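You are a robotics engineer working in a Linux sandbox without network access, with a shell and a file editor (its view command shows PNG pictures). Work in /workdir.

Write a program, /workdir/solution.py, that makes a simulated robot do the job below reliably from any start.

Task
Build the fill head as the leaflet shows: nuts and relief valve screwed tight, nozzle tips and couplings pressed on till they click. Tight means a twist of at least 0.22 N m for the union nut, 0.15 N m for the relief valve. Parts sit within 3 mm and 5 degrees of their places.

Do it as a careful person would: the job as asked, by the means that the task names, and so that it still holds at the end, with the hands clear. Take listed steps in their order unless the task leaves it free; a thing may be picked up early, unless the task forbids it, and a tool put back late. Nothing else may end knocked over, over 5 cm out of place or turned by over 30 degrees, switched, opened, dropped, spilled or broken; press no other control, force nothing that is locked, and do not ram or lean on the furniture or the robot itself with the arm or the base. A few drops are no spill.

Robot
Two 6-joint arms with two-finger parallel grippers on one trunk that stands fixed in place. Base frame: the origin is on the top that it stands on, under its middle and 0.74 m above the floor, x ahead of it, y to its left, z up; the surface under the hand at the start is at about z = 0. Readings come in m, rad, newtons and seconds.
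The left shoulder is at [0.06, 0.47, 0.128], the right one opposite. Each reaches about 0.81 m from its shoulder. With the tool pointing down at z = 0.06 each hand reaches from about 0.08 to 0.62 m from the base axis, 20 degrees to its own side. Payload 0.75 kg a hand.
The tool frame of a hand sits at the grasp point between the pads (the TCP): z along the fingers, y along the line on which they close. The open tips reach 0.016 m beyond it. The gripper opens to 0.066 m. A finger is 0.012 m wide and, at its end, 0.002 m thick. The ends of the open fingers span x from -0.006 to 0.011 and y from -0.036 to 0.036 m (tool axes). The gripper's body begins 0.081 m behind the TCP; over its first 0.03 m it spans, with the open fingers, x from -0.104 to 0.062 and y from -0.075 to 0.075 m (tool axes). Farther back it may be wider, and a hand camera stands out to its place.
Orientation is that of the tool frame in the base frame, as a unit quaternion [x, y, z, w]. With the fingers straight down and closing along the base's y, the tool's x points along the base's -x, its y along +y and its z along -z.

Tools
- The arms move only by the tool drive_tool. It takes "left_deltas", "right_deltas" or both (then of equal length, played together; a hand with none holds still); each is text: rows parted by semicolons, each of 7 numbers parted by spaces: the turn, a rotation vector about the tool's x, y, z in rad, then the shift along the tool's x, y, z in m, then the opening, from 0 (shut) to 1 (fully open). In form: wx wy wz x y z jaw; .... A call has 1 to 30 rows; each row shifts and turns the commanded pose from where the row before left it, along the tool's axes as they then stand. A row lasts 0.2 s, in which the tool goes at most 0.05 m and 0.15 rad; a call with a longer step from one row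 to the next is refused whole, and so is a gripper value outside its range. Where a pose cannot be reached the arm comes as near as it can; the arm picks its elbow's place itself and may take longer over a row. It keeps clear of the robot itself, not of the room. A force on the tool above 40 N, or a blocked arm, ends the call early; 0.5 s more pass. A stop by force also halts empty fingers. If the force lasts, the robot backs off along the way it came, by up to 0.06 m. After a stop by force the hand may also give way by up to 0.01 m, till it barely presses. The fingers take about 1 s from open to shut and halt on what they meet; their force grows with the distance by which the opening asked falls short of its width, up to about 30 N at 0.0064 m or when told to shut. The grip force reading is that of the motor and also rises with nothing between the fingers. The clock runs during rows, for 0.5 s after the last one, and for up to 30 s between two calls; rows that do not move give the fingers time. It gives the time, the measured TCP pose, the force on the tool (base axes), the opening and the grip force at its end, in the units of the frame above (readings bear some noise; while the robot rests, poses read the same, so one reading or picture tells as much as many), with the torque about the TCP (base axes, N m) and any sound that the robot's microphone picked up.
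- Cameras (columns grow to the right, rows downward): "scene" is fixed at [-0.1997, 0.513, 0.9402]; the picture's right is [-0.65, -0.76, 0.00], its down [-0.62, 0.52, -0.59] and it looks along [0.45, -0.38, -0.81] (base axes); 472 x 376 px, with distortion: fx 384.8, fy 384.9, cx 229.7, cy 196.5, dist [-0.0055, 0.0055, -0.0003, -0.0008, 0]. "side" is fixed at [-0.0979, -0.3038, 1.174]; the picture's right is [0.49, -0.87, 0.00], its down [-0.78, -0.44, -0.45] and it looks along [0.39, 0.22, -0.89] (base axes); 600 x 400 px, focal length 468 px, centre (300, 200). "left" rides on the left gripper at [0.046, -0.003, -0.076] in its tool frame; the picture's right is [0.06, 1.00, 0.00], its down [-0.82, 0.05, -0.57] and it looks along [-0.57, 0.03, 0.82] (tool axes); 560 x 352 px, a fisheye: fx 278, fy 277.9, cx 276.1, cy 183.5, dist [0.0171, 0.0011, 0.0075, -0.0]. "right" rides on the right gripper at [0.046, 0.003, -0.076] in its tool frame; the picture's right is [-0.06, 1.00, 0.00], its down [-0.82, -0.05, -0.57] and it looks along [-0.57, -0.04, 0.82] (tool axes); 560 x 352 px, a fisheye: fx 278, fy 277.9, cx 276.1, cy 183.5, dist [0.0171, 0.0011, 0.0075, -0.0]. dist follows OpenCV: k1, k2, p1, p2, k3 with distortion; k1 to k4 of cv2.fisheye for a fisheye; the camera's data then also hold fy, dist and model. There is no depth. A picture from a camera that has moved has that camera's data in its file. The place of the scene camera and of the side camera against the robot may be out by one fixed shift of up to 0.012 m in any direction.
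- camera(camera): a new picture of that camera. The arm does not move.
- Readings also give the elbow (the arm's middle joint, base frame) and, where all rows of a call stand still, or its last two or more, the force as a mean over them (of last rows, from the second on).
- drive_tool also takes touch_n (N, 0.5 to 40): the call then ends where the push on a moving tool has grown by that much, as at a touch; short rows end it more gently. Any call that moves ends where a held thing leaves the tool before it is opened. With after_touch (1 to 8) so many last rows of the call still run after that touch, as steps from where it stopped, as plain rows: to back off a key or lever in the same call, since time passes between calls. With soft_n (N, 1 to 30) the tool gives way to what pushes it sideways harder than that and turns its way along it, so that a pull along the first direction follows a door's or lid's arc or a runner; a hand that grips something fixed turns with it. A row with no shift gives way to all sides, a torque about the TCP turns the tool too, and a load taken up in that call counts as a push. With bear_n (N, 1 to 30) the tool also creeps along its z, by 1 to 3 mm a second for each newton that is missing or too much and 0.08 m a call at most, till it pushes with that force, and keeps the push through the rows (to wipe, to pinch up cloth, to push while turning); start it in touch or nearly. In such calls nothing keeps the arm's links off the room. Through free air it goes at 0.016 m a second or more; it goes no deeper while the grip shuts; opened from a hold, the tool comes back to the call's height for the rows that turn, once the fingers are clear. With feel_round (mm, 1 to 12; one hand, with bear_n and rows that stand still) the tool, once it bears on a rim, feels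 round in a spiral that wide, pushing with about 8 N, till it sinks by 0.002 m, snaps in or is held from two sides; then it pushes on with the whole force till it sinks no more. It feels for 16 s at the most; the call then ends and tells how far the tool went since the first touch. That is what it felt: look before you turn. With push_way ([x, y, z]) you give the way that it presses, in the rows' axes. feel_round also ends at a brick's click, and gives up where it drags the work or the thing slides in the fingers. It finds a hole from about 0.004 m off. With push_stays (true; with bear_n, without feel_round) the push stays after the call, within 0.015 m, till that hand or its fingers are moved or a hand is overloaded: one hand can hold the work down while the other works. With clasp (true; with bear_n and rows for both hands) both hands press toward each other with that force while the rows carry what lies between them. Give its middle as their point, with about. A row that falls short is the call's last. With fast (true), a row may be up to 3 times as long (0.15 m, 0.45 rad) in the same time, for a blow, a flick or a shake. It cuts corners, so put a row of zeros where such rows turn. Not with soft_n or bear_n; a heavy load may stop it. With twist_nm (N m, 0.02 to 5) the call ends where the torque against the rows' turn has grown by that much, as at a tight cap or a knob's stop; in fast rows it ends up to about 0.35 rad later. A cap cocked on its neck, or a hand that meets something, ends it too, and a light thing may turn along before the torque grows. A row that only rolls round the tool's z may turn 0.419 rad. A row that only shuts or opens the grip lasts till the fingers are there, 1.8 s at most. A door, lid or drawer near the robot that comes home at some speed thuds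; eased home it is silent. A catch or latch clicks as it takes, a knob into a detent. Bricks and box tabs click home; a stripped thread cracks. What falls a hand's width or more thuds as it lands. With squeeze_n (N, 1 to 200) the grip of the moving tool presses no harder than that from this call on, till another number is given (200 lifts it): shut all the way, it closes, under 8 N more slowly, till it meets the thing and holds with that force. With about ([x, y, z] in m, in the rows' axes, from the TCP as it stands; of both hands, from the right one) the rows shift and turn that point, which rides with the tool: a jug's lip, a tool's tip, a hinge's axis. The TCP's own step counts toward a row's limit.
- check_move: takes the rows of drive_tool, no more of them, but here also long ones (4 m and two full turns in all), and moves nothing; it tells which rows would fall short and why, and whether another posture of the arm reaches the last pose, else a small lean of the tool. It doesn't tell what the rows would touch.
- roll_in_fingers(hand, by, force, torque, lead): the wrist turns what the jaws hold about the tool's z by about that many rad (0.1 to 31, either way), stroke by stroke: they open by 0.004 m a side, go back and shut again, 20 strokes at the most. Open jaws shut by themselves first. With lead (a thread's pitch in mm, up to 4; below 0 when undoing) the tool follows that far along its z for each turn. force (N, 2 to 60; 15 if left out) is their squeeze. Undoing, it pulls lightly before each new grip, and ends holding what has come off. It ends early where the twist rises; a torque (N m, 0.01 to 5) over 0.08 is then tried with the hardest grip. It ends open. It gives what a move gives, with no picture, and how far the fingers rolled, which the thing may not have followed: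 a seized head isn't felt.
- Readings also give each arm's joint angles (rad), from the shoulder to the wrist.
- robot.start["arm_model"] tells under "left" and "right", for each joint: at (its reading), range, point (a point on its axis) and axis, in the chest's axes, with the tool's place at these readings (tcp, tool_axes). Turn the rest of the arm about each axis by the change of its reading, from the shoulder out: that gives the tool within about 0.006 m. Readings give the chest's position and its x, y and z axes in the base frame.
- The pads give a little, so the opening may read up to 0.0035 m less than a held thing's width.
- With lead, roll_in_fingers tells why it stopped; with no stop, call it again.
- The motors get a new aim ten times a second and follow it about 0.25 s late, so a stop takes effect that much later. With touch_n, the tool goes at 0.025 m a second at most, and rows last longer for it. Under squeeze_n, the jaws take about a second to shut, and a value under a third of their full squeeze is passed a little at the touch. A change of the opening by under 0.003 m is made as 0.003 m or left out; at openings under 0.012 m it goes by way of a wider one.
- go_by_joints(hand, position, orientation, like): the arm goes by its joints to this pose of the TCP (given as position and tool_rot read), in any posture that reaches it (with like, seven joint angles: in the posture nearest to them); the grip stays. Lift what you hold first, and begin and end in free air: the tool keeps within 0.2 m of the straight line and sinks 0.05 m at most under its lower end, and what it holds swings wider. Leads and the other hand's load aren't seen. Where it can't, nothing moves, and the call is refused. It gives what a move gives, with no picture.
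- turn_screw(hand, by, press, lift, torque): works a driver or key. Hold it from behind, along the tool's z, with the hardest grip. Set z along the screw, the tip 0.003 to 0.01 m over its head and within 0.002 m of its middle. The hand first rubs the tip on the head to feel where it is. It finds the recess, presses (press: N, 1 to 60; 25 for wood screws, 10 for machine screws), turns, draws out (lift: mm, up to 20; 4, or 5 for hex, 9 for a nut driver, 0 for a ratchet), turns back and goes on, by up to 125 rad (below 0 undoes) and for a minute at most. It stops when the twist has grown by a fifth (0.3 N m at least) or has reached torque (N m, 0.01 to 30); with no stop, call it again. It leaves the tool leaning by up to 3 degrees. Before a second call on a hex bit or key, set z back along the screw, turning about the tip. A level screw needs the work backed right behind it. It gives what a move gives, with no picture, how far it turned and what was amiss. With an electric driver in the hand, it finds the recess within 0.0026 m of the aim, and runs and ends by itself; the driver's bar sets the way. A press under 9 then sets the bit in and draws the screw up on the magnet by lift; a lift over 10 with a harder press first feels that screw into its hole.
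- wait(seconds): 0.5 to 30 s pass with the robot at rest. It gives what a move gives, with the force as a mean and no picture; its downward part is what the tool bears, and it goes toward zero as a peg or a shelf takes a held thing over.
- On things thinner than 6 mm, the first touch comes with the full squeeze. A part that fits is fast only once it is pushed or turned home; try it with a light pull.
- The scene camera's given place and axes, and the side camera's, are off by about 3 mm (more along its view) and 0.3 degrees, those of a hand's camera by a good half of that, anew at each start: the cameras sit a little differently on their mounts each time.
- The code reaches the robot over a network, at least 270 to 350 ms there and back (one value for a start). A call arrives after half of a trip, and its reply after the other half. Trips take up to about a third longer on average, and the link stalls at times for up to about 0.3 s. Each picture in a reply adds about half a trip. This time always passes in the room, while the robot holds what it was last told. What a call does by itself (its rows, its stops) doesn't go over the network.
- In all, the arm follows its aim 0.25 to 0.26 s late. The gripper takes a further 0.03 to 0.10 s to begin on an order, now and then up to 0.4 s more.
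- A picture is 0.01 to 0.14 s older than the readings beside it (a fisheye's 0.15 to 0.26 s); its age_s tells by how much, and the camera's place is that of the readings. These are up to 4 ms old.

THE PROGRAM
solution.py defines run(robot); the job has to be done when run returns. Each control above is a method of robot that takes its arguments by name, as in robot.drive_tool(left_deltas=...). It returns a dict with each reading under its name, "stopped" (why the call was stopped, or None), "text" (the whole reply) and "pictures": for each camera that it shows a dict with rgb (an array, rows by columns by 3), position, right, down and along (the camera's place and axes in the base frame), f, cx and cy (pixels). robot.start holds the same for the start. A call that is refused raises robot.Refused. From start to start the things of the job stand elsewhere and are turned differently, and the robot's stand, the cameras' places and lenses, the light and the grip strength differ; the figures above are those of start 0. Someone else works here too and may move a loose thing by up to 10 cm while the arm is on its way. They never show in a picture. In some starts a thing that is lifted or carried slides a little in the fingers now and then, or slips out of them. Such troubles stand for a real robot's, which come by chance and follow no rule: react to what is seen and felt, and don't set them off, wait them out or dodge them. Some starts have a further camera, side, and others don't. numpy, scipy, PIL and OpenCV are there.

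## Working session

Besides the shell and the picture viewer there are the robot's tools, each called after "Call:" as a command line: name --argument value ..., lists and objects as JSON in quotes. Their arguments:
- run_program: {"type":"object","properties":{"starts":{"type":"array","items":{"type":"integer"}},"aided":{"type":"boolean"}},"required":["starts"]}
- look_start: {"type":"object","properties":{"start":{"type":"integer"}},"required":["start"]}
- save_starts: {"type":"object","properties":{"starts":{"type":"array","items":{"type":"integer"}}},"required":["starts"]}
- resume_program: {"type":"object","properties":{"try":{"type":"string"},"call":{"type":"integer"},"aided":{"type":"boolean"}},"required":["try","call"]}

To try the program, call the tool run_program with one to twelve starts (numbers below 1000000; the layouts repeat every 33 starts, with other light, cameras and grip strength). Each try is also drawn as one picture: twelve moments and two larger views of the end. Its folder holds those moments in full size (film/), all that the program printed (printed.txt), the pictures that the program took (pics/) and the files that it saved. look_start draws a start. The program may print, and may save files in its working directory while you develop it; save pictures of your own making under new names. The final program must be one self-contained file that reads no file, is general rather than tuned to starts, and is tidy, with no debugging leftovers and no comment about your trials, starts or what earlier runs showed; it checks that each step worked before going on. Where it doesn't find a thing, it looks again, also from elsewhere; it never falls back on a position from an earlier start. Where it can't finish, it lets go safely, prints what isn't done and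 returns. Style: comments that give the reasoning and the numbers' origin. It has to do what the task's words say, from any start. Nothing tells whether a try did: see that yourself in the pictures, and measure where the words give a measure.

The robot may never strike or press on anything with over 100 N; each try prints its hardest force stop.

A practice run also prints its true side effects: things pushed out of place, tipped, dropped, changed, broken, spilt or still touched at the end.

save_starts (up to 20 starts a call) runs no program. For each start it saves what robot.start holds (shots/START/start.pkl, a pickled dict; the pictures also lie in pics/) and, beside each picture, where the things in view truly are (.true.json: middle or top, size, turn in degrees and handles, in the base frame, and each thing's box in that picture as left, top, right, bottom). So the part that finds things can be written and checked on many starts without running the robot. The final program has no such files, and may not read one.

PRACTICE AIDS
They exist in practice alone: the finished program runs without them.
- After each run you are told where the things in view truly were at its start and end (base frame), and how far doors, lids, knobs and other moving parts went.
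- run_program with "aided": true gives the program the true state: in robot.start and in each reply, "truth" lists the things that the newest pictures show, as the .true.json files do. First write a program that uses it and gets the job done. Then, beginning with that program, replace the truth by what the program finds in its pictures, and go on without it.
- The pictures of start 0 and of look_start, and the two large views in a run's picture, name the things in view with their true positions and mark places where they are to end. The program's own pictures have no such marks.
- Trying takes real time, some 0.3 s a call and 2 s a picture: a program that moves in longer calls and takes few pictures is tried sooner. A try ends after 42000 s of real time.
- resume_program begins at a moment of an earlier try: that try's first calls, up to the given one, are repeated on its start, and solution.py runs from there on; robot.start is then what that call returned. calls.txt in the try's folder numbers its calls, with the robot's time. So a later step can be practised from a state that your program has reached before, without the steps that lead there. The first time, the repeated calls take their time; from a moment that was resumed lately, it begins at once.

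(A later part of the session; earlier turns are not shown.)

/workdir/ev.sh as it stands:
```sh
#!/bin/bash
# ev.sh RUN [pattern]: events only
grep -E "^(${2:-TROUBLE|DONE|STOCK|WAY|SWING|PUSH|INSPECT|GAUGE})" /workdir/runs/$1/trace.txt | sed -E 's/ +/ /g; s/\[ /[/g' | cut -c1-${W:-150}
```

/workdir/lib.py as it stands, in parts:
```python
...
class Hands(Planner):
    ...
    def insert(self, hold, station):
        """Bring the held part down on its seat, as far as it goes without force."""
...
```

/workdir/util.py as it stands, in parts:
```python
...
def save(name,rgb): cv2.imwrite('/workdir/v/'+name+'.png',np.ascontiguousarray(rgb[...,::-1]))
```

```bash
cd /workdir; cat src/25_things.py; cat py.py; cat e7.py; cat bv.py; cat cv.py; cat x_dev.py
```

```text
# --------------------------------------------------------------------------
# The things of the job. A part's z runs along its axis, from the end that
# goes on first. The manifold's origin is on the table, under its middle.
# --------------------------------------------------------------------------

PLATE_TOP = 43 * MM
PLATE = Box((-50, -150, 15), (50, 150, 43))
BRACKETS = Box((-50, -178, 0), (50, 178, 15))
PORT_PLACES = [np.array([22, y, 43]) * MM for y in (105, 35, -35, -105)]
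BEER_PLACE, STUD_PLACE, GAS_PLACE = (np.array([-29, y, 43]) * MM for y in (70, 0, -70))
PORT = Turned([(12, 0), (12, 14)])
STUD = Turned([(10, 0), (10, 4), (5, 4), (5, 15.5)], WARM)
COLLAR = Turned([(11.3, 0), (11.3, 5)], DARK)
POST = Turned([(11.3, 0), (11.3, 5), (6.5, 5), (6.5, 20.5)])
RACK = Box((-96, -32.5, 0), (96, 32.5, 20.5))
# The leaflet leans back by about 30 degrees on a flat foot; its origin is the middle of its lower edge.
LEAFLET, LEAFLET_FOOT, LEAFLET_LEAN = Box((0, -220, 0), (4, 220, 310)), Box((0, -220, 0), (190, 220, 4)), 0.49
RACK_PLACES = [np.array([x, 0, 10]) * MM for x in (-67.5, -22.5, 22.5, 67.5)]


class Kind(Turned):
    """A sort of part.

    rests are the angles of its axis from upright at which it can lie. waist is the height (mm)
    on its axis at which it is gripped, and shoulder that at which fingertips can press on it.
    What a picture shows of it are the outlines of some sections, (first corner, last corner,
    colour), and some rims, (radius, height, colour).
    """

    def __init__(self, name, hue, rests, waist, profile, sections=(), rims=(), shoulder=0):
        super().__init__(profile)
        self.name, self.hue, self.rests = name, hue, np.radians(rests)
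        self.waist, self.shoulder = waist * MM, shoulder * MM
        self.girth = 2 * np.interp(self.waist, *self.profile.T[::-1])
        self.sections = [Turned(profile[first:last + 1], colour) for first, last, colour in sections]
        self.rims = [circle_edge(z * MM * Z, r * MM, colour, max(12, int(3 * r))) for r, z, colour in rims]

    def resting(self, rest, yaw, middle):
        """Its pose on the table, with the middle of its axis over this point."""
        turn = rot_z(yaw) @ rot_y(rest)
        radius, height = self.profile.T
        lowest = (height * np.cos(rest) - radius * np.sin(rest)).min()
        return frame(turn, np.r_[middle[:2] - turn[:2, 2] * self.length / 2, -lowest])

    def marks(self, eye, lying):
        return [section.outline(eye) for section in self.sections] + self.rims

    def edges(self, eye, lying=False):
        found = np.vstack(self.marks(eye, lying))
        return found[~self.blocks(eye, found[:, :3] + unit(eye - found[:, :3]) * 0.6 * MM, -0.1 * MM)]


class Knurled(Kind):
    """Bare steel shines where it faces up; its upright faces mirror the table and can't be told from it."""

    def marks(self, eye, lying):
        if not lying and abs(unit(eye - self.length / 2 * Z)[2]) > 0.2:
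            return self.rims
        found = [np.c_[rim[:, :9], 0 * rim[:, 9:]] for rim in self.rims[1::2] if abs(unit(eye - rim[0, :3])[2]) > 0.2]
        for z, outward in ((0, -Z), (self.length, Z)):
            ring = circle_edge(z * Z, self.radius - 0.4 * MM, ANY, 40)
            ring = ring[(ring[:, 6:9] * unit(eye - ring[:, :3])).sum(1) > 0.3]
            found.append(edge(ring[:, :3], ring[:, 3:6], outward, BRIGHT))
        flanks = self.outline(eye)
        return found + [flanks[abs(flanks[:, 5]) > 0.9]]


class Polished(Kind):
    """Lying, a steel tube mirrors the table with its flanks; its ends tell more, so they count more."""

    def marks(self, eye, lying):
        found = np.vstack(super().marks(eye, lying))
        return [found[(abs(found[:, 5]) < 0.99) | (np.arange(len(found)) % (3 if lying else 1) == 0)]]


TUBE = Polished("fill tube", "grey", [93], 88,
            [(6, 0), (6, 10), (10.5, 10), (10.5, 12.8), (6, 12.8), (6, 100), (5, 101), (4.5, 101), (4.5, 110.7), (3, 112)],
            [(0, 9, ANY)], [(3, 112.05, -BRIGHT)])
NUT = Knurled("union nut", "grey", [0, 90, 180], 12, [(17, 0), (17, 18)], (),
              [(16.2, 18, BRIGHT), (6.6, 18, -BRIGHT), (16.2, 0, BRIGHT), (12, 0, -BRIGHT)])
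BELL = Kind("can bell", "blue", [0, 63.4, 180], 25, [(16, 0), (16, 9), (26, 20), (26, 30)],
            [(0, 3, BLUE)], [(22.7, 30, DARK)])
TIP = Kind("nozzle tip", "orange", [90, 0], 10, [(9, 0), (9, 17), (4, 24)],
           [(0, 2, WARM)], [(2.05, 24, -BRIGHT)], shoulder=21)
VALVE = Kind("relief valve", "brass", [90, 0], 20,
             [(9.15, 0), (9.15, 14), (13, 14), (13, 27.5), (12, 28.5), (5.9, 28.5), (5.9, 33.3), (4, 35.6)],
             [(0, 1, WARM), (5, 7, RED)], [(12, 28.55, ANY)])
COUPLING = Kind("coupling", "grey", [95, 0], 11,
                [(12.4, 0), (12.4, 16.3), (10.95, 16.3), (10.95, 29.8), (8, 32.8), (4.1, 32.8), (4.1, 44), (3.4, 47.7)],
                [(0, 7, ANY)], [(3.4, 47.7, ANY), (10.95, 29.8, ANY), (7.9, 32.8, ANY)], shoulder=32.8)
KINDS = TUBE, NUT, BELL, TIP, VALVE, COUPLING


class Seat:
    """Where a part belongs: place is that of its foot in the manifold's axes.

    Above that, its foot meets the top of what it goes on at entry, and till it is screwed or
    pressed home it stays at rest. twist (N m) is what makes a screwed part tight.
    """

    def __init__(self, name, kind, base, height, entry, rest=0.0, twist=0.0):
        self.name, self.kind, self.place = name, kind, base + height * MM * Z
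        self.entry, self.rest, self.twist = entry * MM, rest * MM, twist
        self.pressed = bool(rest and not twist)
        self.part, self.begun, self.clicked, self.done = None, False, False, False


def leaflet_steps():
    """The seats in the leaflet's order. The rack stands on the left, so the far port comes first."""
    ports = list(enumerate(PORT_PLACES, 1))[::-1]
    return [Seat("relief valve", VALVE, STUD_PLACE, 4.3, 11.2, 4.5, 0.15),
            *(Seat(f"fill tube {k}", TUBE, place, 3.5, 10.5) for k, place in ports),
            *(Seat(f"union nut {k}", NUT, place, 5, 111, 6, 0.22) for k, place in ports),
            *(Seat(f"can bell {k}", BELL, place, 23, 92.5) for k, place in ports),
            *(Seat(f"nozzle tip {k}", TIP, place, 105, 10.5, 7) for k, place in ports),
            Seat("grey coupling on GAS", COUPLING, GAS_PLACE, 5, 15.5, 6),
            Seat("black coupling on BEER", COUPLING, BEER_PLACE, 5, 15.5, 6)]


def block_edges(box, eye):
    """The outline of a bright block on the dark table."""
    found = []
    for across, lengthwise in ((X, Y), (Y, X), (-X, Y), (-Y, X)):
        half, out = box.high @ lengthwise * lengthwise, abs(box.high @ across)
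        # A side face that shows may look like the top or mirror the table, so either of its
        # edges may be the clear one; seen at a graze the two can't be told apart.
        graze = (eye @ across - out) / eye[2]
        heights = [box.high[2]] if graze < 0.01 else [] if graze < 0.12 else [box.high[2], box.low[2]]
        if box is PLATE and lengthwise is X:
            heights = [box.high[2]]     # black brackets cover the plate's ends
        for z in heights:
            middle = out * across + z * Z
            found.append(line_edge(middle - half, middle + half, across, BRIGHT, 5 * MM))
    return np.vstack(found)


PLATE_OUTLINE = block_edges(PLATE, Z)[:, :3]


def manifold_edges(eye):
    """The plate's outline, the ports' dark holes and the black collar, in the manifold's axes."""
    found = [block_edges(PLATE, eye), moved_edges(frame(at=BEER_PLACE), COLLAR.outline(eye - BEER_PLACE, 3 * MM))]
    for place in PORT_PLACES:
        if unit(eye - place)[2] > 0.75:      # from lower down the hole's bright wall fills it
            found.append(circle_edge(place + 13 * MM * Z, 6.25 * MM, DARK, 16))
    return np.vstack(found)


class Body:
    """A shape at a pose in the room."""

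    def __init__(self, shape, pose):
        self.shape, self.pose = shape, pose

    def blocks(self, eye, points, grow=0.0):
        back = invert(self.pose)
        return self.shape.blocks(apply(back, eye), apply(back, points), grow)

    def distance(self, points):
        return self.shape.distance(apply(invert(self.pose), points))

    def pieces(self):
        return [apply(self.pose, piece) for piece in self.shape.pieces]

    def skin(self):
        return apply(self.pose, self.shape.skin)


def resting_spread(pose, middle, shift, yaw, height=0.5 * MM, lean=0.01):
    """The spread of a thing's pose on the table, for twists in its own axes."""
    carry = carry_over(invert(pose) @ frame(at=middle))
    return carry @ spread(lean, lean, yaw, shift, shift, height) @ carry.T


class Rack(Body):
    def __init__(self, pose):
        super().__init__(RACK, pose)

    def middle(self):
        return self.pose[:3, 3]

    def edges(self, eye):
        return block_edges(RACK, eye)

    def doubt(self, shift):
        return resting_spread(self.pose, self.middle(), shift, 0.03)


class Part(Body):
    """state is loose, held, fitted or lost. shade is its brightness against the table's."""

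    def __init__(self, kind, pose, state="loose"):
        super().__init__(kind, pose)
        self.state, self.shade = state, 1.0

    def middle(self):
        return apply(self.pose, self.shape.length / 2 * Z)

    def edges(self, eye):
        return self.shape.edges(eye, abs(self.pose[2, 2]) < 0.8)

    def doubt(self, shift):
        """The spread of its pose. If it leans on something, its tilt and height are in doubt too."""
        lean = np.arccos(self.pose[2, 2].clip(-1, 1))
        propped = abs(np.r_[self.shape.rests, 0] - lean).min() > 0.05
        return resting_spread(self.pose, self.middle(), shift, 0.12, *[1.5 * MM, 0.05] * bool(propped))

    def turned_over(self):
        return Part(self.shape, self.pose @ frame(rot_y(np.pi), self.shape.length * Z))


def unhidden(edges_from, pose, bodies, grow=1.5 * MM):
    """The edges of a model at this pose, less those behind or right beside these bodies."""
    def visible(eye):
        edges = edges_from(eye)
        eye, points = apply(pose, eye), apply(pose, edges[:, :3])
        points = points + unit(eye - points) * 3 * grow
        hidden = np.zeros(len(edges), bool)
        for body in bodies:
            hidden |= body.blocks(eye, points, grow)
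        return edges[~hidden]
    return visible
# lateral drift during pushes
import sys,re,numpy as np
np.set_printoptions(precision=1,suppress=True)
for run in sys.argv[1:]:
    L=open('runs/%s/trace.txt'%run).read().split('\n'); buf=[]; o=[]
    for i,l in enumerate(L):
        if l.startswith(('SINK','TROUBLE','DONE','INSPECT','    v')): buf=[]
        m=re.match(r'  (\d+) \d+s (\w) \[ *(-?\d+) +(-?\d+) +(-?\d+)\] off \[(.*?)\] w([\d.]+) g\d+ F \[(.*?)\](.*)',l)
        if m: buf.append(np.r_[np.array(m[6].split(),float)[:2],np.array(m[8].split(),float)[:2]]); w=float(m[7]); s=m[2]
        if l.startswith('PUSH') and w>14:
            b=np.array(buf[:-1]); d=b-b[0]; k=np.hypot(d[:,0],d[:,1]).argmax(); o.append('%s%s %.1fmm/%.0fN'%(s,'T' if w<20 else 'C',np.hypot(*d[k,:2]),np.hypot(*b[k,2:])))
    print(run[-3:],' '.join(o))
from ed import sub
sub('65','''        enough = 24 if seat.clicked else 42
        for force in range(6, 43, 3):
            height = -arm.miss(home, point)[2]
            q = arm.joints_for(shifted(home, (height - 1 * MM) * Z))
''','''        enough, start, aside = 24 if seat.clicked else 42, arm.miss(home, point), np.zeros(3)
        for force in range(6, 43, 3):
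            # What the hand has drifted sideways all the same is steered against.
            miss = arm.miss(home, point)
            height, aside = -miss[2], np.clip(aside + 0.6 * (miss - start) * [1, 1, 0], -6 * MM, 6 * MM)
            q = arm.joints_for(shifted(home, aside + (height - 1 * MM) * Z))
''')
sub('65','arm.joints_for(shifted(home, (height - 2 * MM) * Z))','arm.joints_for(shifted(home, aside + (height - 2 * MM) * Z))')
# bv.py RUN:a:b:x,y,z ... -> crops round a point in the best survey views
from off import *
def crops(spec,n=6,R=45,size=260):
    run,a,b,p=spec.split(':'); p=np.array(eval(p))*1e-3; L=views(run); V=[mkview(L[i]) for i in range(int(a),int(b)+1)]; out=[]
    for v in best_views(V,p,n):
        uv=v.pixels(p); k=size/2/R; M=np.array([[k,0,size/2-k*uv[0]],[0,k,size/2-k*uv[1]]])
        im=cv2.warpAffine(v.rgb,M,(size,size),flags=cv2.INTER_CUBIC).clip(0,255).astype(np.uint8); cv2.putText(im,'%s %d'%(run[-2:],int(a)+V.index(v)),(3,14),0,.5,(255,255,0),1); out.append(im)
    return out
if __name__=='__main__': util.save('m',util.grid(sum((crops(s) for s in sys.argv[1:]),[]),6))
# cv.py RUN:stock:kind:x,y,z ... -> rummage near a point, and draw the clarity fits
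from t27 import *
def row(spec,size=260):
    run,k,kind,p=spec.split(':'); kind=getattr(lib,kind); p=np.array(eval(p))*1e-3; c=load(run,'survey'); c.parts=[]; c.rack=[Rack(r.pose) for r in c.rack]; L=views(run); a,b=stocks(run)[int(k)]
    V=[mkview(L[i]) for i in range(a,b+1)]; known=c.bodies(); clarity(c.rack[0],V,known,2e-3); plan=Plan(V,c.bodies(c.leaflet)); R=Rummage(plan,V,known,c.plate[:2]+c.rack)
    spots=plan.points[norm(plan.points[...,:2]-p[:2])<.03]; s,part=max((R.best_in(spots,kind,r) for r in kind.rests),key=lambda e:e[0]); fits=[]; _i=Fit.__init__
    def init(f,*a,**k): _i(f,*a,**k); fits.append(f)
    before=ps(part); Fit.__init__=init; v=clarity(part,V,known); Fit.__init__=_i; print(spec,'score %.2f'%s,before,ps(part),'%.2f'%v,*['%.2f/%d'%(f.quality,f.count) for f in fits]); out=[]
    for f in fits:
        uv=f.view.pixels(part.middle()); k=size/(kind.length*1300+30); M=np.array([[k,0,size/2-k*uv[0]],[0,k,size/2-k*uv[1]]])
        im=cv2.warpAffine(f.view.rgb,M,(size,size),flags=cv2.INTER_CUBIC).clip(0,255).astype(np.uint8)
        if hasattr(f,'samples'):
            for u,g in zip(f.in_view(f.pose)[1],np.resize(f.samples[:,2],999)): cv2.circle(im,tuple(np.int32(np.round(M@np.r_[u,1]))),1,(0,255,0) if g else (255,0,0),-1)
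        out.append(im)
    return out
util.save('m',util.grid(sum((row(s) for s in sys.argv[1:]),[]),5))
import pickle, time, os, glob, traceback
np.set_printoptions(linewidth=200, suppress=True, precision=1)
LOG, MOVES, TR = [], [], open('trace.txt', 'w', buffering=1)
def tr(*a): print(*a, file=TR)
def keep(view, arm, tag, **more):
    LOG.append(dict(tag=tag, side=arm.side, file=os.path.abspath('views/%04d.png' % len(LOG)), pose=view.pose, mount=view.mount,
                    width=arm.width, focal=view.focal, centre=view.centre, bend=view.bend, q=arm.q, n=arm.robot.n, tint=getattr(arm, 'table_tint', None),
                    kind=arm.held and arm.held.shape.name, grip=getattr(arm, 'grip', None), fits=[], **more))
    os.makedirs('views', exist_ok=True); cv2.imwrite(LOG[-1]['file'], view.rgb.astype(np.uint8))
    view.entry = LOG[-1]; view.index = len(LOG) - 1
class Proxy:
    def __init__(self, robot, n=0): self.r, self.n, self.start, self.Refused = robot, n, robot.start, robot.Refused
    def __getattr__(self, name):
        f = getattr(self.r, name)
        def call(**k):
            self.n += 1
            return f(**k)
        return call
def checkpoint(cell, tag):
    cell.ck = 1
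    names = {id(v): k for k, v in globals().items() if isinstance(v, (type, Turned, Box, Hull)) or type(v).__name__ == 'Kind'}
    class P(pickle.Pickler):
        def persistent_id(self, o): return 'ROBOT' if isinstance(o, Proxy) else names.get(id(o))
    with open('ck_%04d_%s.pkl' % (cell.robot.n, tag.replace(' ', '_')), 'wb') as f: P(f).dump(cell)
    tr('=== checkpoint', cell.robot.n, tag)
def restore(robot, run, n):
    robot.n = n
    class U(pickle.Unpickler):
        def persistent_load(self, k): return robot if k == 'ROBOT' else globals()[k]
    c = U(open(glob.glob('/workdir/runs/%s/ck_%04d_*' % (run, n))[0], 'rb')).load()
    c.__class__ = globals().get('Job', Fitter)
    if not hasattr(c, 'seats'): c.seats = leaflet_steps()
    for s, new in zip(c.seats, leaflet_steps()): s.__dict__.update({k: v for k, v in new.__dict__.items() if k not in ('part', 'done', 'begun', 'clicked') or k not in s.__dict__})
    for a in c.arms:
        a.jaw_sent = a.jaw
        for k, v in dict(thrust=0, above=None, opening=FULL_OPENING, clicked=False, grip=None, style=Style(0)).items(): a.__dict__.setdefault(k, v)
    c.failures = Counter()
    for k, v in dict(failures=Counter(), rng=np.random.default_rng(0)).items(): c.__dict__.setdefault(k, v)
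    for p in c.parts: p.state = p.state.replace('racked', 'loose')
    for s in c.seats: s.done = s.done or bool(s.part and 'ck' not in c.__dict__)
    return c
def dump(cell):
    pickle.dump(dict(log=LOG, manifold=cell.manifold, moves=MOVES), open('log.pkl', 'wb'))
def extra(r):
    return ' '.join(l for l in r['text'].split('\n') if not l.startswith(('t:', 'left_', 'right_', 'chest', 'left joints', 'right joints')))[:700]
_send = Arm.send
def _logged_send(self, commands, **k):
    q0, c0 = self.q, self.command; ok = None
    try: ok = _send(self, commands, **k)
    finally: _log_move(self, q0, c0, ok)
    return ok
def _log_move(self, q0, c0, ok):
    t = self.tool()[:3, 3]
    MOVES.append(dict(side=self.side, q0=q0, c0=c0, q=self.q, c=self.command, aim=self.aim, d=self.direction, n=self.robot.n, w=self.width, ok=ok))
    tr('  %d %.0fs %s' % (self.robot.n, self.reply['t'], self.side[0]), np.round(t * 1e3).astype(int), 'off', (t - self.tool(self.aim)[:3, 3]) * 1e3, 'w%.1f g%.0f F' % (self.width * 1e3, self.reply[self.side + '_grip_force']), np.round(self.reply.get(self.side + '_mean force', self.reply[self.side + '_force'])).astype(int), 'Mz %.2f' % self.reply[self.side + '_moment'][2], extra(self.reply))
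Arm.send = _logged_send
_look = Arm.look
def _logged_look(self):
    v = _look(self); keep(v, self, ''); return v
Arm.look = _logged_look
_fit = Fit.__init__
def _logged_fit(self, view, *a, **k):
    _fit(self, view, *a, **k)
    import sys; who = sys._getframe(1).f_code.co_qualname.replace('.<locals>.<genexpr>', '').split('.')[-1]
    if hasattr(view, 'entry'):
        view.entry['fits'].append((who, getattr(self, 'samples', None), self.guess, self.pose))
        if Fit.quiet is not None: return Fit.quiet.append(self)
        d = view.pose[:3, :3] @ (self.pose - self.guess)[:3]
        tr('    v%d %s n%d sh%.2f q%.2f' % (view.index, who, self.matched, self.share, self.quality), 'd', d[:, 3] * 1e3, 'ax', np.degrees(d[:, 2]))
Fit.__init__ = _logged_fit
_held = Hands.sight_held
def _logged_held(self, arm, view, *a):
    g = arm.grip.copy(); Fit.quiet = []; _held(self, arm, view, *a); f = Fit.quiet; Fit.quiet = None
    pad = apply(invert(g), PAD)
    tr('    v%d held n%d q%.2f/%.2f' % (view.index, f[0].matched, f[0].quality, f[1].quality), *(['pad', (apply(arm.grip, pad) - PAD) * 1e3, 'lean %.1f' % np.degrees(to_twist(arm.grip @ invert(g))[1])] if (g != arm.grip).any() else []), 'SLID' * int(f[1].quality > f[0].quality + 0.15))
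Hands.sight_held = _logged_held; Fit.quiet = None

_gauge = Hands.gauge
def _logged_gauge(self, arm, seat, *a):
    h = _gauge(self, arm, seat, *a); p = seat.part.pose
    tr('GAUGE', seat.name, (p - self.seat_pose(seat))[:3, 3] * 1e3, 'ax', np.degrees(p[:2, 2])); return h
Hands.gauge = _logged_gauge

def lean_of(h): return '%d' % round(np.degrees(h.style.lean)) + ('/%d/%.1f' % (np.degrees(h.style.skew), h.style.share) if h.style.share else '')
def wrap_method(cls, name, before=None, after=None):
    f = getattr(cls, name)
    def g(self, *a, **k):
        if before: before(self, *a, **k)
        r = f(self, *a, **k)
        if after: after(self, r, *a, **k)
        return r
    setattr(cls, name, g)
import resource
def stamp(c): return '%d %.0fs cpu %.0f mem %d' % (c.robot.n, max(a.reply['t'] for a in c.arms), time.process_time(), resource.getrusage(resource.RUSAGE_SELF).ru_maxrss / 1024)
def show_stock(c, r, views, least):
    tr('STOCK', stamp(c), 'views %d..%d' % (views[0].index, views[-1].index), 'missing', [k.name for k in c.missing()], 'rack', len(c.rack), 'leaflet', len(c.leaflet))
    for p in c.parts:
        if p.state != 'fitted': tr('   part', p.shape.name, np.round(p.middle() * 1e3), 'tilt %.0f shade %.2f' % (np.degrees(np.arccos(p.pose[2, 2].clip(-1, 1))), p.shade))
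def show_way(c, way, part, seat):
    tr('WAY', seat.name, np.round(part.middle() * 1e3), 'NONE' if not way else ' > '.join('%s%s(%.1f+%.1f)' % (l.take.arm.side[0], lean_of(l.take), l.take.cost, l.give.cost) for l in way))
def show_swing(c, s, seat): tr('SWING', s.arm.side, 'lean %.0f' % np.degrees(np.arctan2(s.grip[0, 2], -s.grip[2, 2])), np.degrees([s.first, s.last, s.entry]))
def step_done(c, r, seat):
    tr('DONE', seat.name, stamp(c)); checkpoint(c, seat.name); dump(c)
wrap_method(Job, 'take_stock', after=show_stock)
wrap_method(Job, 'way', after=show_way)
wrap_method(Job, 'removal', after=lambda c, r, p, at: tr('WAY removal', p.shape.name, np.round(p.middle() * 1e3), r and (r.take.arm.side, lean_of(r.take), '%.1f' % r.take.cost, np.round(r.goal.pose[:2, 3] * 1e3))))
wrap_method(Arm, 'allows', after=lambda a, r, path: tr('    ask', r, '%.0f' % (min(map(a.berth, path)) * 1e3)))
wrap_method(Job, 'swing', after=show_swing)
wrap_method(Job, 'step', after=step_done)
wrap_method(Job, 'get_ready', after=lambda c, r: (checkpoint(c, 'survey'), dump(c)))
wrap_method(Job, 'recover', before=lambda c, seat: checkpoint(c, 'trouble'))
wrap_method(Job, 'push', after=lambda c, r, *a: tr('PUSH clicked', a[1].clicked))
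wrap_method(Job, 'inspect', after=lambda c, r, *a: tr('INSPECT', r))
wrap_method(Job, 'sink', after=lambda c, r, hold, h, *a: tr('SINK', hold.arm.held.shape.name, '%.1f of %.1f F%.0f' % (c.height(hold) * 1e3, h * 1e3, hold.arm.thrust)))
JOBS = []
wrap_method(Job, '__init__', after=lambda c, r, robot: JOBS.append(c))
_trouble = Trouble.__init__
def _logged_trouble(self, text):
    import sys; f = sys._getframe(1); names = []
    while f and len(names) < 9:
        if f.f_code.co_name not in ('g', '_logged_send', '_logged_gauge'): names.append(f.f_code.co_name)
        f = f.f_back
    _trouble(self, text); tr('TROUBLE', text, '<', ' '.join(names[:5]))
Trouble.__init__ = _logged_trouble
_run = run
def run(robot):
    try: _run(Proxy(robot))
    finally: dump(JOBS[0])
def resumed(robot, run, n, seats=None, recover=False):
    job = restore(Proxy(robot), run, n); everything = job.seats
    try:
        todo = [job.seats[i] for i in seats] if seats else [s for s in job.seats if not s.done]
        for seat in todo:
            for attempt in range(4):
                try:
                    if attempt or recover: job.recover(seat); recover = False
                    job.step(seat); break
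                except Trouble as e: print(seat.name, e)
            else: break
        job.finish()
    finally: dump(job)
```

```bash
cd /workdir; cat src/40_arm.py; ./ev.sh 047_start31 | head -30; ls runs/047_start31
```

```text
# --------------------------------------------------------------------------
# The arms. Joints: waist, shoulder, elbow, forearm roll, wrist pitch, tool roll.
# --------------------------------------------------------------------------

# Link lengths from robot.start["arm_model"].
UPPER_ARM, FOREARM, HAND = np.array([0.05955, 0, 0.3]), 0.3, 0.1997
# Inside the joints' ranges, and away from the stretched elbow and the straight wrist.
LOWEST = np.array([-2.95, -1.65, 0.37, -2.85, 0.25, -2.9])
HIGHEST = np.array([2.95, 1.21, 3.0, 2.85, 2.17, 2.9])
# N m / rad, from the readings of force against the joints' deflections.
STIFFNESS = np.array([43, 265, 227, 10.4, 37, 10.4])
POINTING_DOWN = np.diag([-1.0, 1, -1])
# The robot keeps a hand well away from its arm's base. Probed with check_move, that is as if each of these
# points of the tool (x, y, z, distance) had to keep its distance from the base's middle, give or take 20 mm.
BERTHS = np.array([(0, 33, -86, 167), (0, -33, -86, 167), (0, 36, -17, 138), (0, -36, -17, 138), (-105, 0, -143, 139)]) * MM
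BERTH_DOUBT = 20 * MM


class Trouble(Exception):
    """A step has not worked out; the text says how."""


def tool_turn(azimuth, tilt):
    """Fingers down, then raised by tilt towards the azimuth; the fisheye is then underneath."""
    return rot_z(azimuth) @ rot_y(-tilt) @ POINTING_DOWN


class Arm:
    """One arm: where its tool truly is, and how to get it to a pose in spite of friction.

    The readings differ from the truth by degrees. A Kalman filter, fed by pictures of the
    manifold, learns the reasons: joint offsets, sag under gravity, play in the forearm, the
    base's place and the camera's mount. A last part holds only near the latest picture.
    """

    OFFSETS, SAG, PLAY, BASE, MOUNT, LOCAL = (slice(0, 6), slice(6, 10), 10, slice(11, 14),
                                              slice(14, 20), slice(20, 26))
    LOCAL_SPREAD = spread(1e-3, 1.5e-3, 2e-3, 5e-3, 4e-3, 3e-3)

    def __init__(self, robot, side):
        self.robot, self.side = robot, side
        self.sign = 1 if side == "left" else -1
        self.shoulder = np.add(robot.start["arm_model"][side]["point"][1], robot.start["chest position"])
        self.clicked = False
        self.read(robot.start)
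        self.given_mount = invert(self.forward(self.q)) @ picture_pose(robot.start["pictures"][side])
        self.state = np.zeros(26)
        self.covariance = spread(0.02, 0.02, 0.025, 0.05, 0.05, 0.05, 1.5e-3, 3e-3, 0.01, 0.01, 0.01,
                                 0.008, 0.008, 0.005, *[0.003] * 3, *[0.002] * 3, *[0] * 6)
        self.covariance[self.LOCAL, self.LOCAL] = self.LOCAL_SPREAD
        self.last_look = self.q
        self.command, self.aim, self.direction = self.q, self.q, np.zeros(6)
        self.jaw = self.jaw_sent = 1.0
        self.held = self.grip = self.style = self.table_tint = None
        # The pose from which the hand last went down to its work, and its opening there.
        self.above, self.opening = None, FULL_OPENING

    # ---- kinematics

    def links(self, q):
        """The frames of upper arm, forearm, forearm's end and tool."""
        upper = frame(rot_z(q[0]) @ rot_y(q[1]), self.shoulder)
        fore = upper @ frame(rot_y(q[2]), UPPER_ARM)
        wrist = fore @ frame(rot_z(q[3]), FOREARM * Z)
        pitch = rot_y(q[4])
        return upper, fore, wrist, wrist @ frame(pitch @ rot_z(q[5]), HAND * pitch[:, 2])

    def forward(self, q):
        return self.links(q)[3]

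    def inverse(self, T):
        """The joints for a pose, with the wrist pitched down; None if it is out of reach."""
        wrist = T[:3, 3] - HAND * T[:3, 2] - self.shoulder
        upper, slant = norm(UPPER_ARM), np.arctan2(UPPER_ARM[0], UPPER_ARM[2])
        cosine = (wrist @ wrist - upper ** 2 - FOREARM ** 2) / (2 * upper * FOREARM)
        if abs(cosine) > 1:
            return None
        bend, waist = np.arccos(cosine), heading(wrist)
        lean = np.arctan2(norm(wrist[:2]), wrist[2]) - np.arctan2(FOREARM * np.sin(bend), upper + FOREARM * cosine)
        M = (rot_z(waist) @ rot_y(lean + bend)).T @ T[:3, :3]
        return np.array([waist, lean - slant, bend + slant, np.arctan2(M[1, 2], M[0, 2]),
                         np.arccos(np.clip(M[2, 2], -1, 1)), np.arctan2(M[2, 1], -M[2, 0])])

    def gravity(self, q):
        """The torque of the arm's own weight on each joint; the masses (kg) are estimates."""
        upper, fore, wrist, tool = self.links(q)
        hand = 0.8 * (apply(tool, [-0.01, 0, -0.1]) - wrist[:3, 3])
        from_elbow = hand + 0.8 * FOREARM * fore[:3, 2] + 0.73 * 0.187 * fore[:3, 2]
        from_shoulder = from_elbow + upper[:3, :3] @ (1.53 * UPPER_ARM + 0.79 * 0.207 * Z)
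        moments = np.array([from_shoulder, from_elbow, hand, hand])
        axes = np.array([upper[:3, 1], upper[:3, 1], fore[:3, 2], wrist[:3, 1]])
        return np.r_[0, 9.81 * (moments[:, 0] * axes[:, 1] - moments[:, 1] * axes[:, 0]), 0]

    def berth(self, q):
        """About how much nearer to its base the robot would let the hand come."""
        return (norm(apply(self.forward(q), BERTHS[:, :3]) - [*self.shoulder[:2], 0.03]) - BERTHS[:, 3]).min()

    def allows(self, path):
        """Whether the robot would let the hand go along this path, and 4 mm nearer to the base too."""
        inward = unit((self.shoulder - self.forward(path[-1])[:3, 3]) * [1, 1, 0]) * 4 * MM
        poses = [self.forward(q) for q in np.linspace(self.command, raised(self, path[0], 0.12, 0), 9)]
        poses += [shifted(self.forward(q + self.lag(q, np.zeros(6))), inward) for q in path]
        return "robot's body" not in self.robot.check_move(**self.rows(steps(poses)))["text"]

    # ---- the true pose

    def nearness(self, q):
        return np.exp(-norm(q - self.last_look) / 0.8)

    def error(self, q, state, torque):
        """True joints minus read ones."""
        error = state[self.OFFSETS] + state[self.LOCAL] * self.nearness(q) + np.r_[0, state[self.SAG], 0] * torque
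        error[3] += state[self.PLAY] * np.tanh(torque[3] / 0.05)
        return error

    def tool(self, q=None):
        q = self.q if q is None else q
        return shifted(self.forward(q + self.error(q, self.state, self.gravity(q))), self.state[self.BASE])

    def mount(self):
        return self.given_mount @ from_twist(self.state[self.MOUNT])

    def joints_for(self, T, exact=True):
        """The readings at which the tool truly has this pose; None outside the safe ranges.

        Plans are made without exact, and keep some of the range for later corrections.
        """
        true = self.inverse(shifted(T, -self.state[self.BASE]))
        if true is None:
            return None
        q = true - self.state[self.OFFSETS]
        for _ in range(2 if exact else 0):
            q = true - self.error(q, self.state, self.gravity(q))
        return q if np.minimum(q - LOWEST, HIGHEST - q).min() > (0 if exact else 0.05) else None

    def look(self):
        """A new picture. The camera's pose comes from the joints: the one sent with it is 1 to 2 mm out."""
        picture = self.robot.camera(camera=self.side)["pictures"][self.side]
        kept = self.nearness(self.q)
        self.state[self.LOCAL] *= kept
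        self.covariance[self.LOCAL] *= kept
        self.covariance[:, self.LOCAL] *= kept
        self.covariance[self.LOCAL, self.LOCAL] += (1 - 0.95 * kept ** 2) * self.LOCAL_SPREAD
        self.last_look = self.q
        return View(picture, self.tool() @ self.mount(), self.mount(), self.width, self.table_tint)

    def sensitivity(self, model):
        """How the state moves a model at this pose in the picture, as a twist in its axes."""
        torque = self.gravity(self.q)

        def camera(state):
            tool = shifted(self.forward(self.q + self.error(self.q, state, torque)), state[self.BASE])
            return tool @ self.given_mount @ from_twist(state[self.MOUNT])

        back = invert(model) @ camera(self.state)
        return np.array([to_twist(back @ invert(camera(self.state + 1e-5 * e)) @ model) / 1e-5
                         for e in np.eye(len(self.state))]).T

    def learn(self, sensitivity, fit):
        """Take in a fit whose guess and spread came from the state by this sensitivity."""
        change, self.covariance = fit.correct(self.covariance, sensitivity)
        self.state = self.state + change

    def learn_mount(self, view):
        """The open fingers show where the camera sits on the hand."""
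        sensitivity = np.zeros((6, len(self.state)))
        sensitivity[:, self.MOUNT] = -carry_over(view.mount)
        covariance = sensitivity @ self.covariance @ sensitivity.T + spread(*[1e-3] * 3, *[0.15 * MM] * 3)
        edges = finger_edges(self.width)
        fit = Fit(view, invert(view.mount), covariance, lambda eye: edges, view.lit)
        if fit.share < 0.7:
            return False
        self.learn(sensitivity, fit)
        view.mount, view.pose = self.mount(), self.tool() @ self.mount()
        return True

    # ---- moving

    def read(self, reply):
        self.reply = reply
        turn = Rotation.from_quat(reply[self.side + "_tool_rot"]).as_matrix()
        q = self.inverse(frame(turn, reply[self.side + "_position"]))
        self.q = self.joint_readings(reply) if q is None else q
        self.width, self.thrust = reply[self.side + "_gripper_width"], reply[self.side + "_force"][2]
        self.clicked |= bool(re.search("heard:.*(snap|click)", reply.get("text", "")))

    def joint_signs(self):
        """The left arm counts its waist and its two rolls the other way round."""
        return np.array([-self.sign, 1, 1, -self.sign, 1, -self.sign])

    def joint_readings(self, reply):
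        return np.delete(reply[self.side + "_joint angles"], 2) * self.joint_signs()

    def lag(self, q, direction):
        """Command minus reading for joints that arrive in this direction (from measured steps)."""
        torque = self.gravity(q)
        sag = np.array([0, 3, 7.5, 0, 1, 0]) + np.array([0, 2.8, 0, 8, 5, 0]) * torque
        friction = np.array([2.2, 9.5, 7.5, 2.5, 3.3, 2.8]) + np.array([0, 1.35, 0, 0, 0, 0]) * abs(torque)
        return (direction * friction - sag) * 1e-3

    def yielding(self, q, point):
        """How far (rad) the joints give when this point of the tool presses down with one newton."""
        heights = [apply(self.forward(q + 1e-5 * e), point)[2] for e in np.eye(6)]
        return (apply(self.forward(q), point)[2] - heights) / 1e-5 / STIFFNESS

    def synchronise(self):
        """Make the robot's commanded pose a known one: rows only tell changes."""
        command = self.q + self.lag(self.q, np.zeros(6))
        T = self.forward(command)
        self.read(self.robot.go_by_joints(
            hand=self.side, position=T[:3, 3].tolist(), orientation=Rotation.from_matrix(T[:3, :3]).as_quat().tolist(),
            like=np.insert(command * self.joint_signs(), 2, 0).tolist()))
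        self.command, self.aim, self.direction = command, self.q, np.zeros(6)

    def rows(self, twists):
        return {self.side + "_deltas": ";".join(" ".join(f"{v:.7f}" for v in (*twist, self.jaw)) for twist in twists)}

    def send(self, commands, step=45 * MM, pause=1, **options):
        """Drive the commanded joints through these values, a row going one step at the most."""
        poses, last = [self.forward(self.command)], self.command
        for command in commands:
            count = 1
            while True:
                part = [self.forward(last + (command - last) * (k + 1) / count) for k in range(count)]
                rows = np.array(steps(poses[-1:] + part))
                excess = max(norm(rows[:, :3]).max() / 0.14, norm(rows[:, 3:]).max() / step,
                             abs(command - last).max() / count / 0.2)
                if excess <= 1:
                    break
                count = max(count + 1, int(count * excess))
            poses, last = poses + part, command
        # A row that only changes the opening lasts till the fingers are there.
        rows = [np.zeros(6)] * int(self.jaw != self.jaw_sent) + steps(poses) + [np.zeros(6)] * pause
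        self.jaw_sent = self.jaw
        for first in range(0, len(rows), 30):
            self.read(self.robot.drive_tool(**self.rows(rows[first:first + 30]), **options))
            barred = "out of reach" in self.reply["text"]
            if barred or self.reply["stopped"]:
                # A stop puts the command where the tool is, but keeps most of what held the arm up.
                self.command = self.q + 0.75 * self.lag(self.q, np.zeros(6))
                self.aim, self.direction = self.q, np.zeros(6)
                self.check_load()
                if barred:
                    raise Trouble("the " + self.side + " arm would meet the robot's own body")
                return False
        self.command = last
        self.check_load()
        return True

    def check_load(self):
        if self.held and self.width < 3 * MM:
            part, self.held = self.held, None
            part.pose, part.state = self.tool() @ self.grip, "lost"
            raise Trouble("the " + part.shape.name + " has slipped out of the fingers")

    def follow(self, path, free=True, load=0, **options):
        """Bring the readings through these joint values; load is what the joints will give by.

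        False if the robot stopped the move.
        """
        commands, travel = [], np.ptp([self.aim, *path], axis=0)
        if travel.max() > 0.8:      # in a long move, joints that stand still creep to their command
            self.direction = self.direction * (travel > 0.01)
        for q in path:
            self.direction = np.where(abs(q - self.aim) > 1.2e-3, np.sign(q - self.aim), self.direction)
            self.aim = q
            commands.append(q + self.lag(q, self.direction) + load)
        if not self.send(commands, **options):
            return False
        if free:
            self.trim()
        return True

    def trim(self):
        """Book what a free move has left over as an error in the command, so the next makes up for it.

        The tool's place drifts slowly, so most of its error stays; its turn mostly scatters.
        """
        aimed, reached = self.forward(self.aim), self.forward(self.q)
        standing = self.inverse(frame(aimed[:3, :3], reached[:3, 3]))
        if standing is not None and norm(reached[:3, 3] - aimed[:3, 3]) < 16 * MM:
            self.command = self.command + 0.7 * (standing - self.aim) + 0.25 * (self.q - standing)

    def miss(self, T, point=(0, 0, 0)):
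        """How far a point that rides with the tool is from where this pose would have it."""
        return apply(T, point) - apply(self.tool(), point)

    def home_in(self, T, point=(0, 0, 0), within=0.5 * MM):
        """Come down to the pose again until a point of the tool is that near its place, seen from above.

        Every joint backs off and arrives the way it will go on, so that friction acts alike each time.
        Arrivals still scatter, so a little more is allowed with each try.
        """
        for allowed in within + 0.1 * MM * np.arange(9):
            q, above = self.joints_for(T), self.joints_for(shifted(T, 3 * MM * Z))
            if q is None or above is None or norm(self.miss(T, point) * [1, 1, 0.25]) < allowed:
                return
            onward = np.where(abs(q - above) > 0.4e-3, np.sign(q - above), np.where(self.direction < 0, -1, 1))
            back = q - onward * np.maximum(abs(q - above), [3e-3, 6e-3, 4e-3, 3e-3, 3e-3, 3e-3])
            self.follow([back, back, q])

    def set_jaw(self, width, **options):
        self.jaw = float(np.clip(width / FULL_OPENING, 0, 1))
        self.send([], **options)


STOCK 105 242s cpu 40 mem 267 views 14..48 missing ['coupling'] rack 1 leaflet 2
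STOCK 180 440s cpu 81 mem 369 views 14..84 missing ['coupling'] rack 1 leaflet 2
STOCK 254 635s cpu 127 mem 478 views 14..120 missing [] rack 1 leaflet 2
WAY removal coupling [267. -178. 50.] None
WAY relief valve [345. -275. 11.] NONE
WAY removal relief valve [345. -275. 11.] ('right', '90/292/0.5', '3.7', array([162., 60.]))
WAY removal coupling [267. -178. 50.] None
WAY relief valve [180. 58. 13.] l62(1.4+3.0)
GAUGE relief valve [-0.3 0.6 3.6] ax [0.2 0.1]
SWING right lean 0 [582. 258. 420.]
GAUGE relief valve [0.6 0.5 4.1] ax [-1.1 -0.8]
GAUGE relief valve [1.3 0.9 3. ] ax [-2.2 -1.6]
GAUGE relief valve [0.8 0.4 1.2] ax [-1.5 -1.1]
GAUGE relief valve [0.5 0.1 -0.4] ax [-1.2 -0.6]
GAUGE relief valve [0.6 0.1 -0.8] ax [-1.2 -0.6]
DONE relief valve 369 922s cpu 135 mem 478
WAY removal coupling [267. -178. 50.] None
WAY fill tube 4 [329. 182. 65.] r-45(1.4+1.2)
GAUGE fill tube 4 [-0.2 0.1 -0.2] ax [-1.4 0.5]
DONE fill tube 4 397 971s cpu 137 mem 478
WAY removal coupling [267. -178. 50.] None
WAY fill tube 3 [356. 219. 65.] l-37(1.0+1.2)
GAUGE fill tube 3 [0.2 -1. -0.1] ax [-0.1 0.2]
DONE fill tube 3 431 1031s cpu 139 mem 478
WAY removal coupling [267. -178. 50.] None
WAY fill tube 2 [382. 256. 65.] l-25(0.5+0.5)
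GAUGE fill tube 2 [0.1 0.1 0.3] ax [-0.3 0.2]
DONE fill tube 2 449 1062s cpu 142 mem 478
WAY removal coupling [267. -178. 50.] None
WAY fill tube 1 [407. 292. 65.] l-12(0.3+0.3)
calls.txt
ck_0254_survey.pkl
ck_0369_relief_valve.pkl
ck_0397_fill_tube_4.pkl
ck_0431_fill_tube_3.pkl
ck_0449_fill_tube_2.pkl
ck_0474_fill_tube_1.pkl
ck_0556_union_nut_4.pkl
ck_0665_union_nut_3.pkl
ck_0844_union_nut_2.pkl
ck_0924_union_nut_1.pkl
ck_0957_can_bell_4.pkl
ck_0996_can_bell_3.pkl
ck_1036_can_bell_2.pkl
ck_1070_can_bell_1.pkl
ck_1146_nozzle_tip_4.pkl
ck_1223_nozzle_tip_3.pkl
ck_1291_nozzle_tip_2.pkl
ck_1379_nozzle_tip_1.pkl
ck_1379_trouble.pkl
ck_1454_trouble.pkl
ck_1528_trouble.pkl
ck_1602_trouble.pkl
ck_1676_trouble.pkl
ck_1750_trouble.pkl
ck_1824_trouble.pkl
film
film.png
log.pkl
printed.txt
solution.py
trace.txt
views
```

```bash
cd /workdir; grep -A22 '^STOCK 254' runs/047_start31/trace.txt | grep part; ls runs/047_start31/film; ls shots | head -50 | tr '\n' ' '; ls shots/31 shots/31/pics; python - <<'E'
import sys; sys.path.insert(0,'.')
from PIL import Image
a=[Image.open('shots/31/pics/'+f).convert('RGB') for f in sorted(__import__('os').listdir('shots/31/pics')) if f.endswith('png') and ('scene' in f or 'side' in f)]
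W=sum(i.width*2 for i in a); H=max(i.height*2 for i in a); im=Image.new('RGB',(W,H)); x=0
for i in a: im.paste(i.resize((i.width*2,i.height*2),Image.BICUBIC),(x,0)); x+=i.width*2
im.save('v/m.png')
E
```

```text
   part union nut [120. 223.   8.] tilt 1 shade 1.63
   part union nut [210. 159.   9.] tilt 1 shade 0.03
   part can bell [ 343. -488.   14.] tilt 0 shade 0.07
   part nozzle tip [ 267. -420.   11.] tilt 89 shade 1.18
   part union nut [154. -33.   9.] tilt 2 shade 1.75
   part can bell [ 514. -266.   16.] tilt 1 shade 0.16
   part nozzle tip [ 377. -414.   10.] tilt 89 shade 1.26
   part can bell [ 487. -472.   16.] tilt 2 shade 0.41
   part nozzle tip [ 473. -205.    9.] tilt 90 shade 1.16
   part coupling [ 467. -606.   13.] tilt 95 shade 1.55
   part fill tube [329. 182.  65.] tilt 0 shade 1.39
   part can bell [ 411. -128.   15.] tilt 2 shade 0.06
   part union nut [222. -72.  10.] tilt 2 shade 1.12
   part nozzle tip [ 143. -273.    9.] tilt 90 shade 1.10
   part fill tube [382. 256.  65.] tilt 0 shade 1.38
   part fill tube [356. 219.  65.] tilt 0 shade 1.42
   part fill tube [407. 292.  65.] tilt 0 shade 1.39
   part relief valve [ 345. -275.   11.] tilt 91 shade 1.02
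   part coupling [ 267. -178.   50.] tilt 1 shade 1.84
00_0s.png
01_87s.png
02_187s.png
03_328s.png
04_669s.png
05_1023s.png
06_1414s.png
07_1935s.png
08_2643s.png
09_3087s.png
10_3610s.png
11_4191s.png
0 1 10 11 12 13 14 15 16 17 18 19 2 20 21 22 23 24 25 26 27 28 29 3 30 31 32 33 34 35 36 37 38 39 4 5 6 7 8 9 shots/31:
pics
start.pkl

shots/31/pics:
000_left.json
000_left.png
000_left.true.json
000_right.json
000_right.png
000_right.true.json
000_scene.json
000_scene.png
000_scene.true.json
000_side.json
000_side.png
000_side.true.json
```

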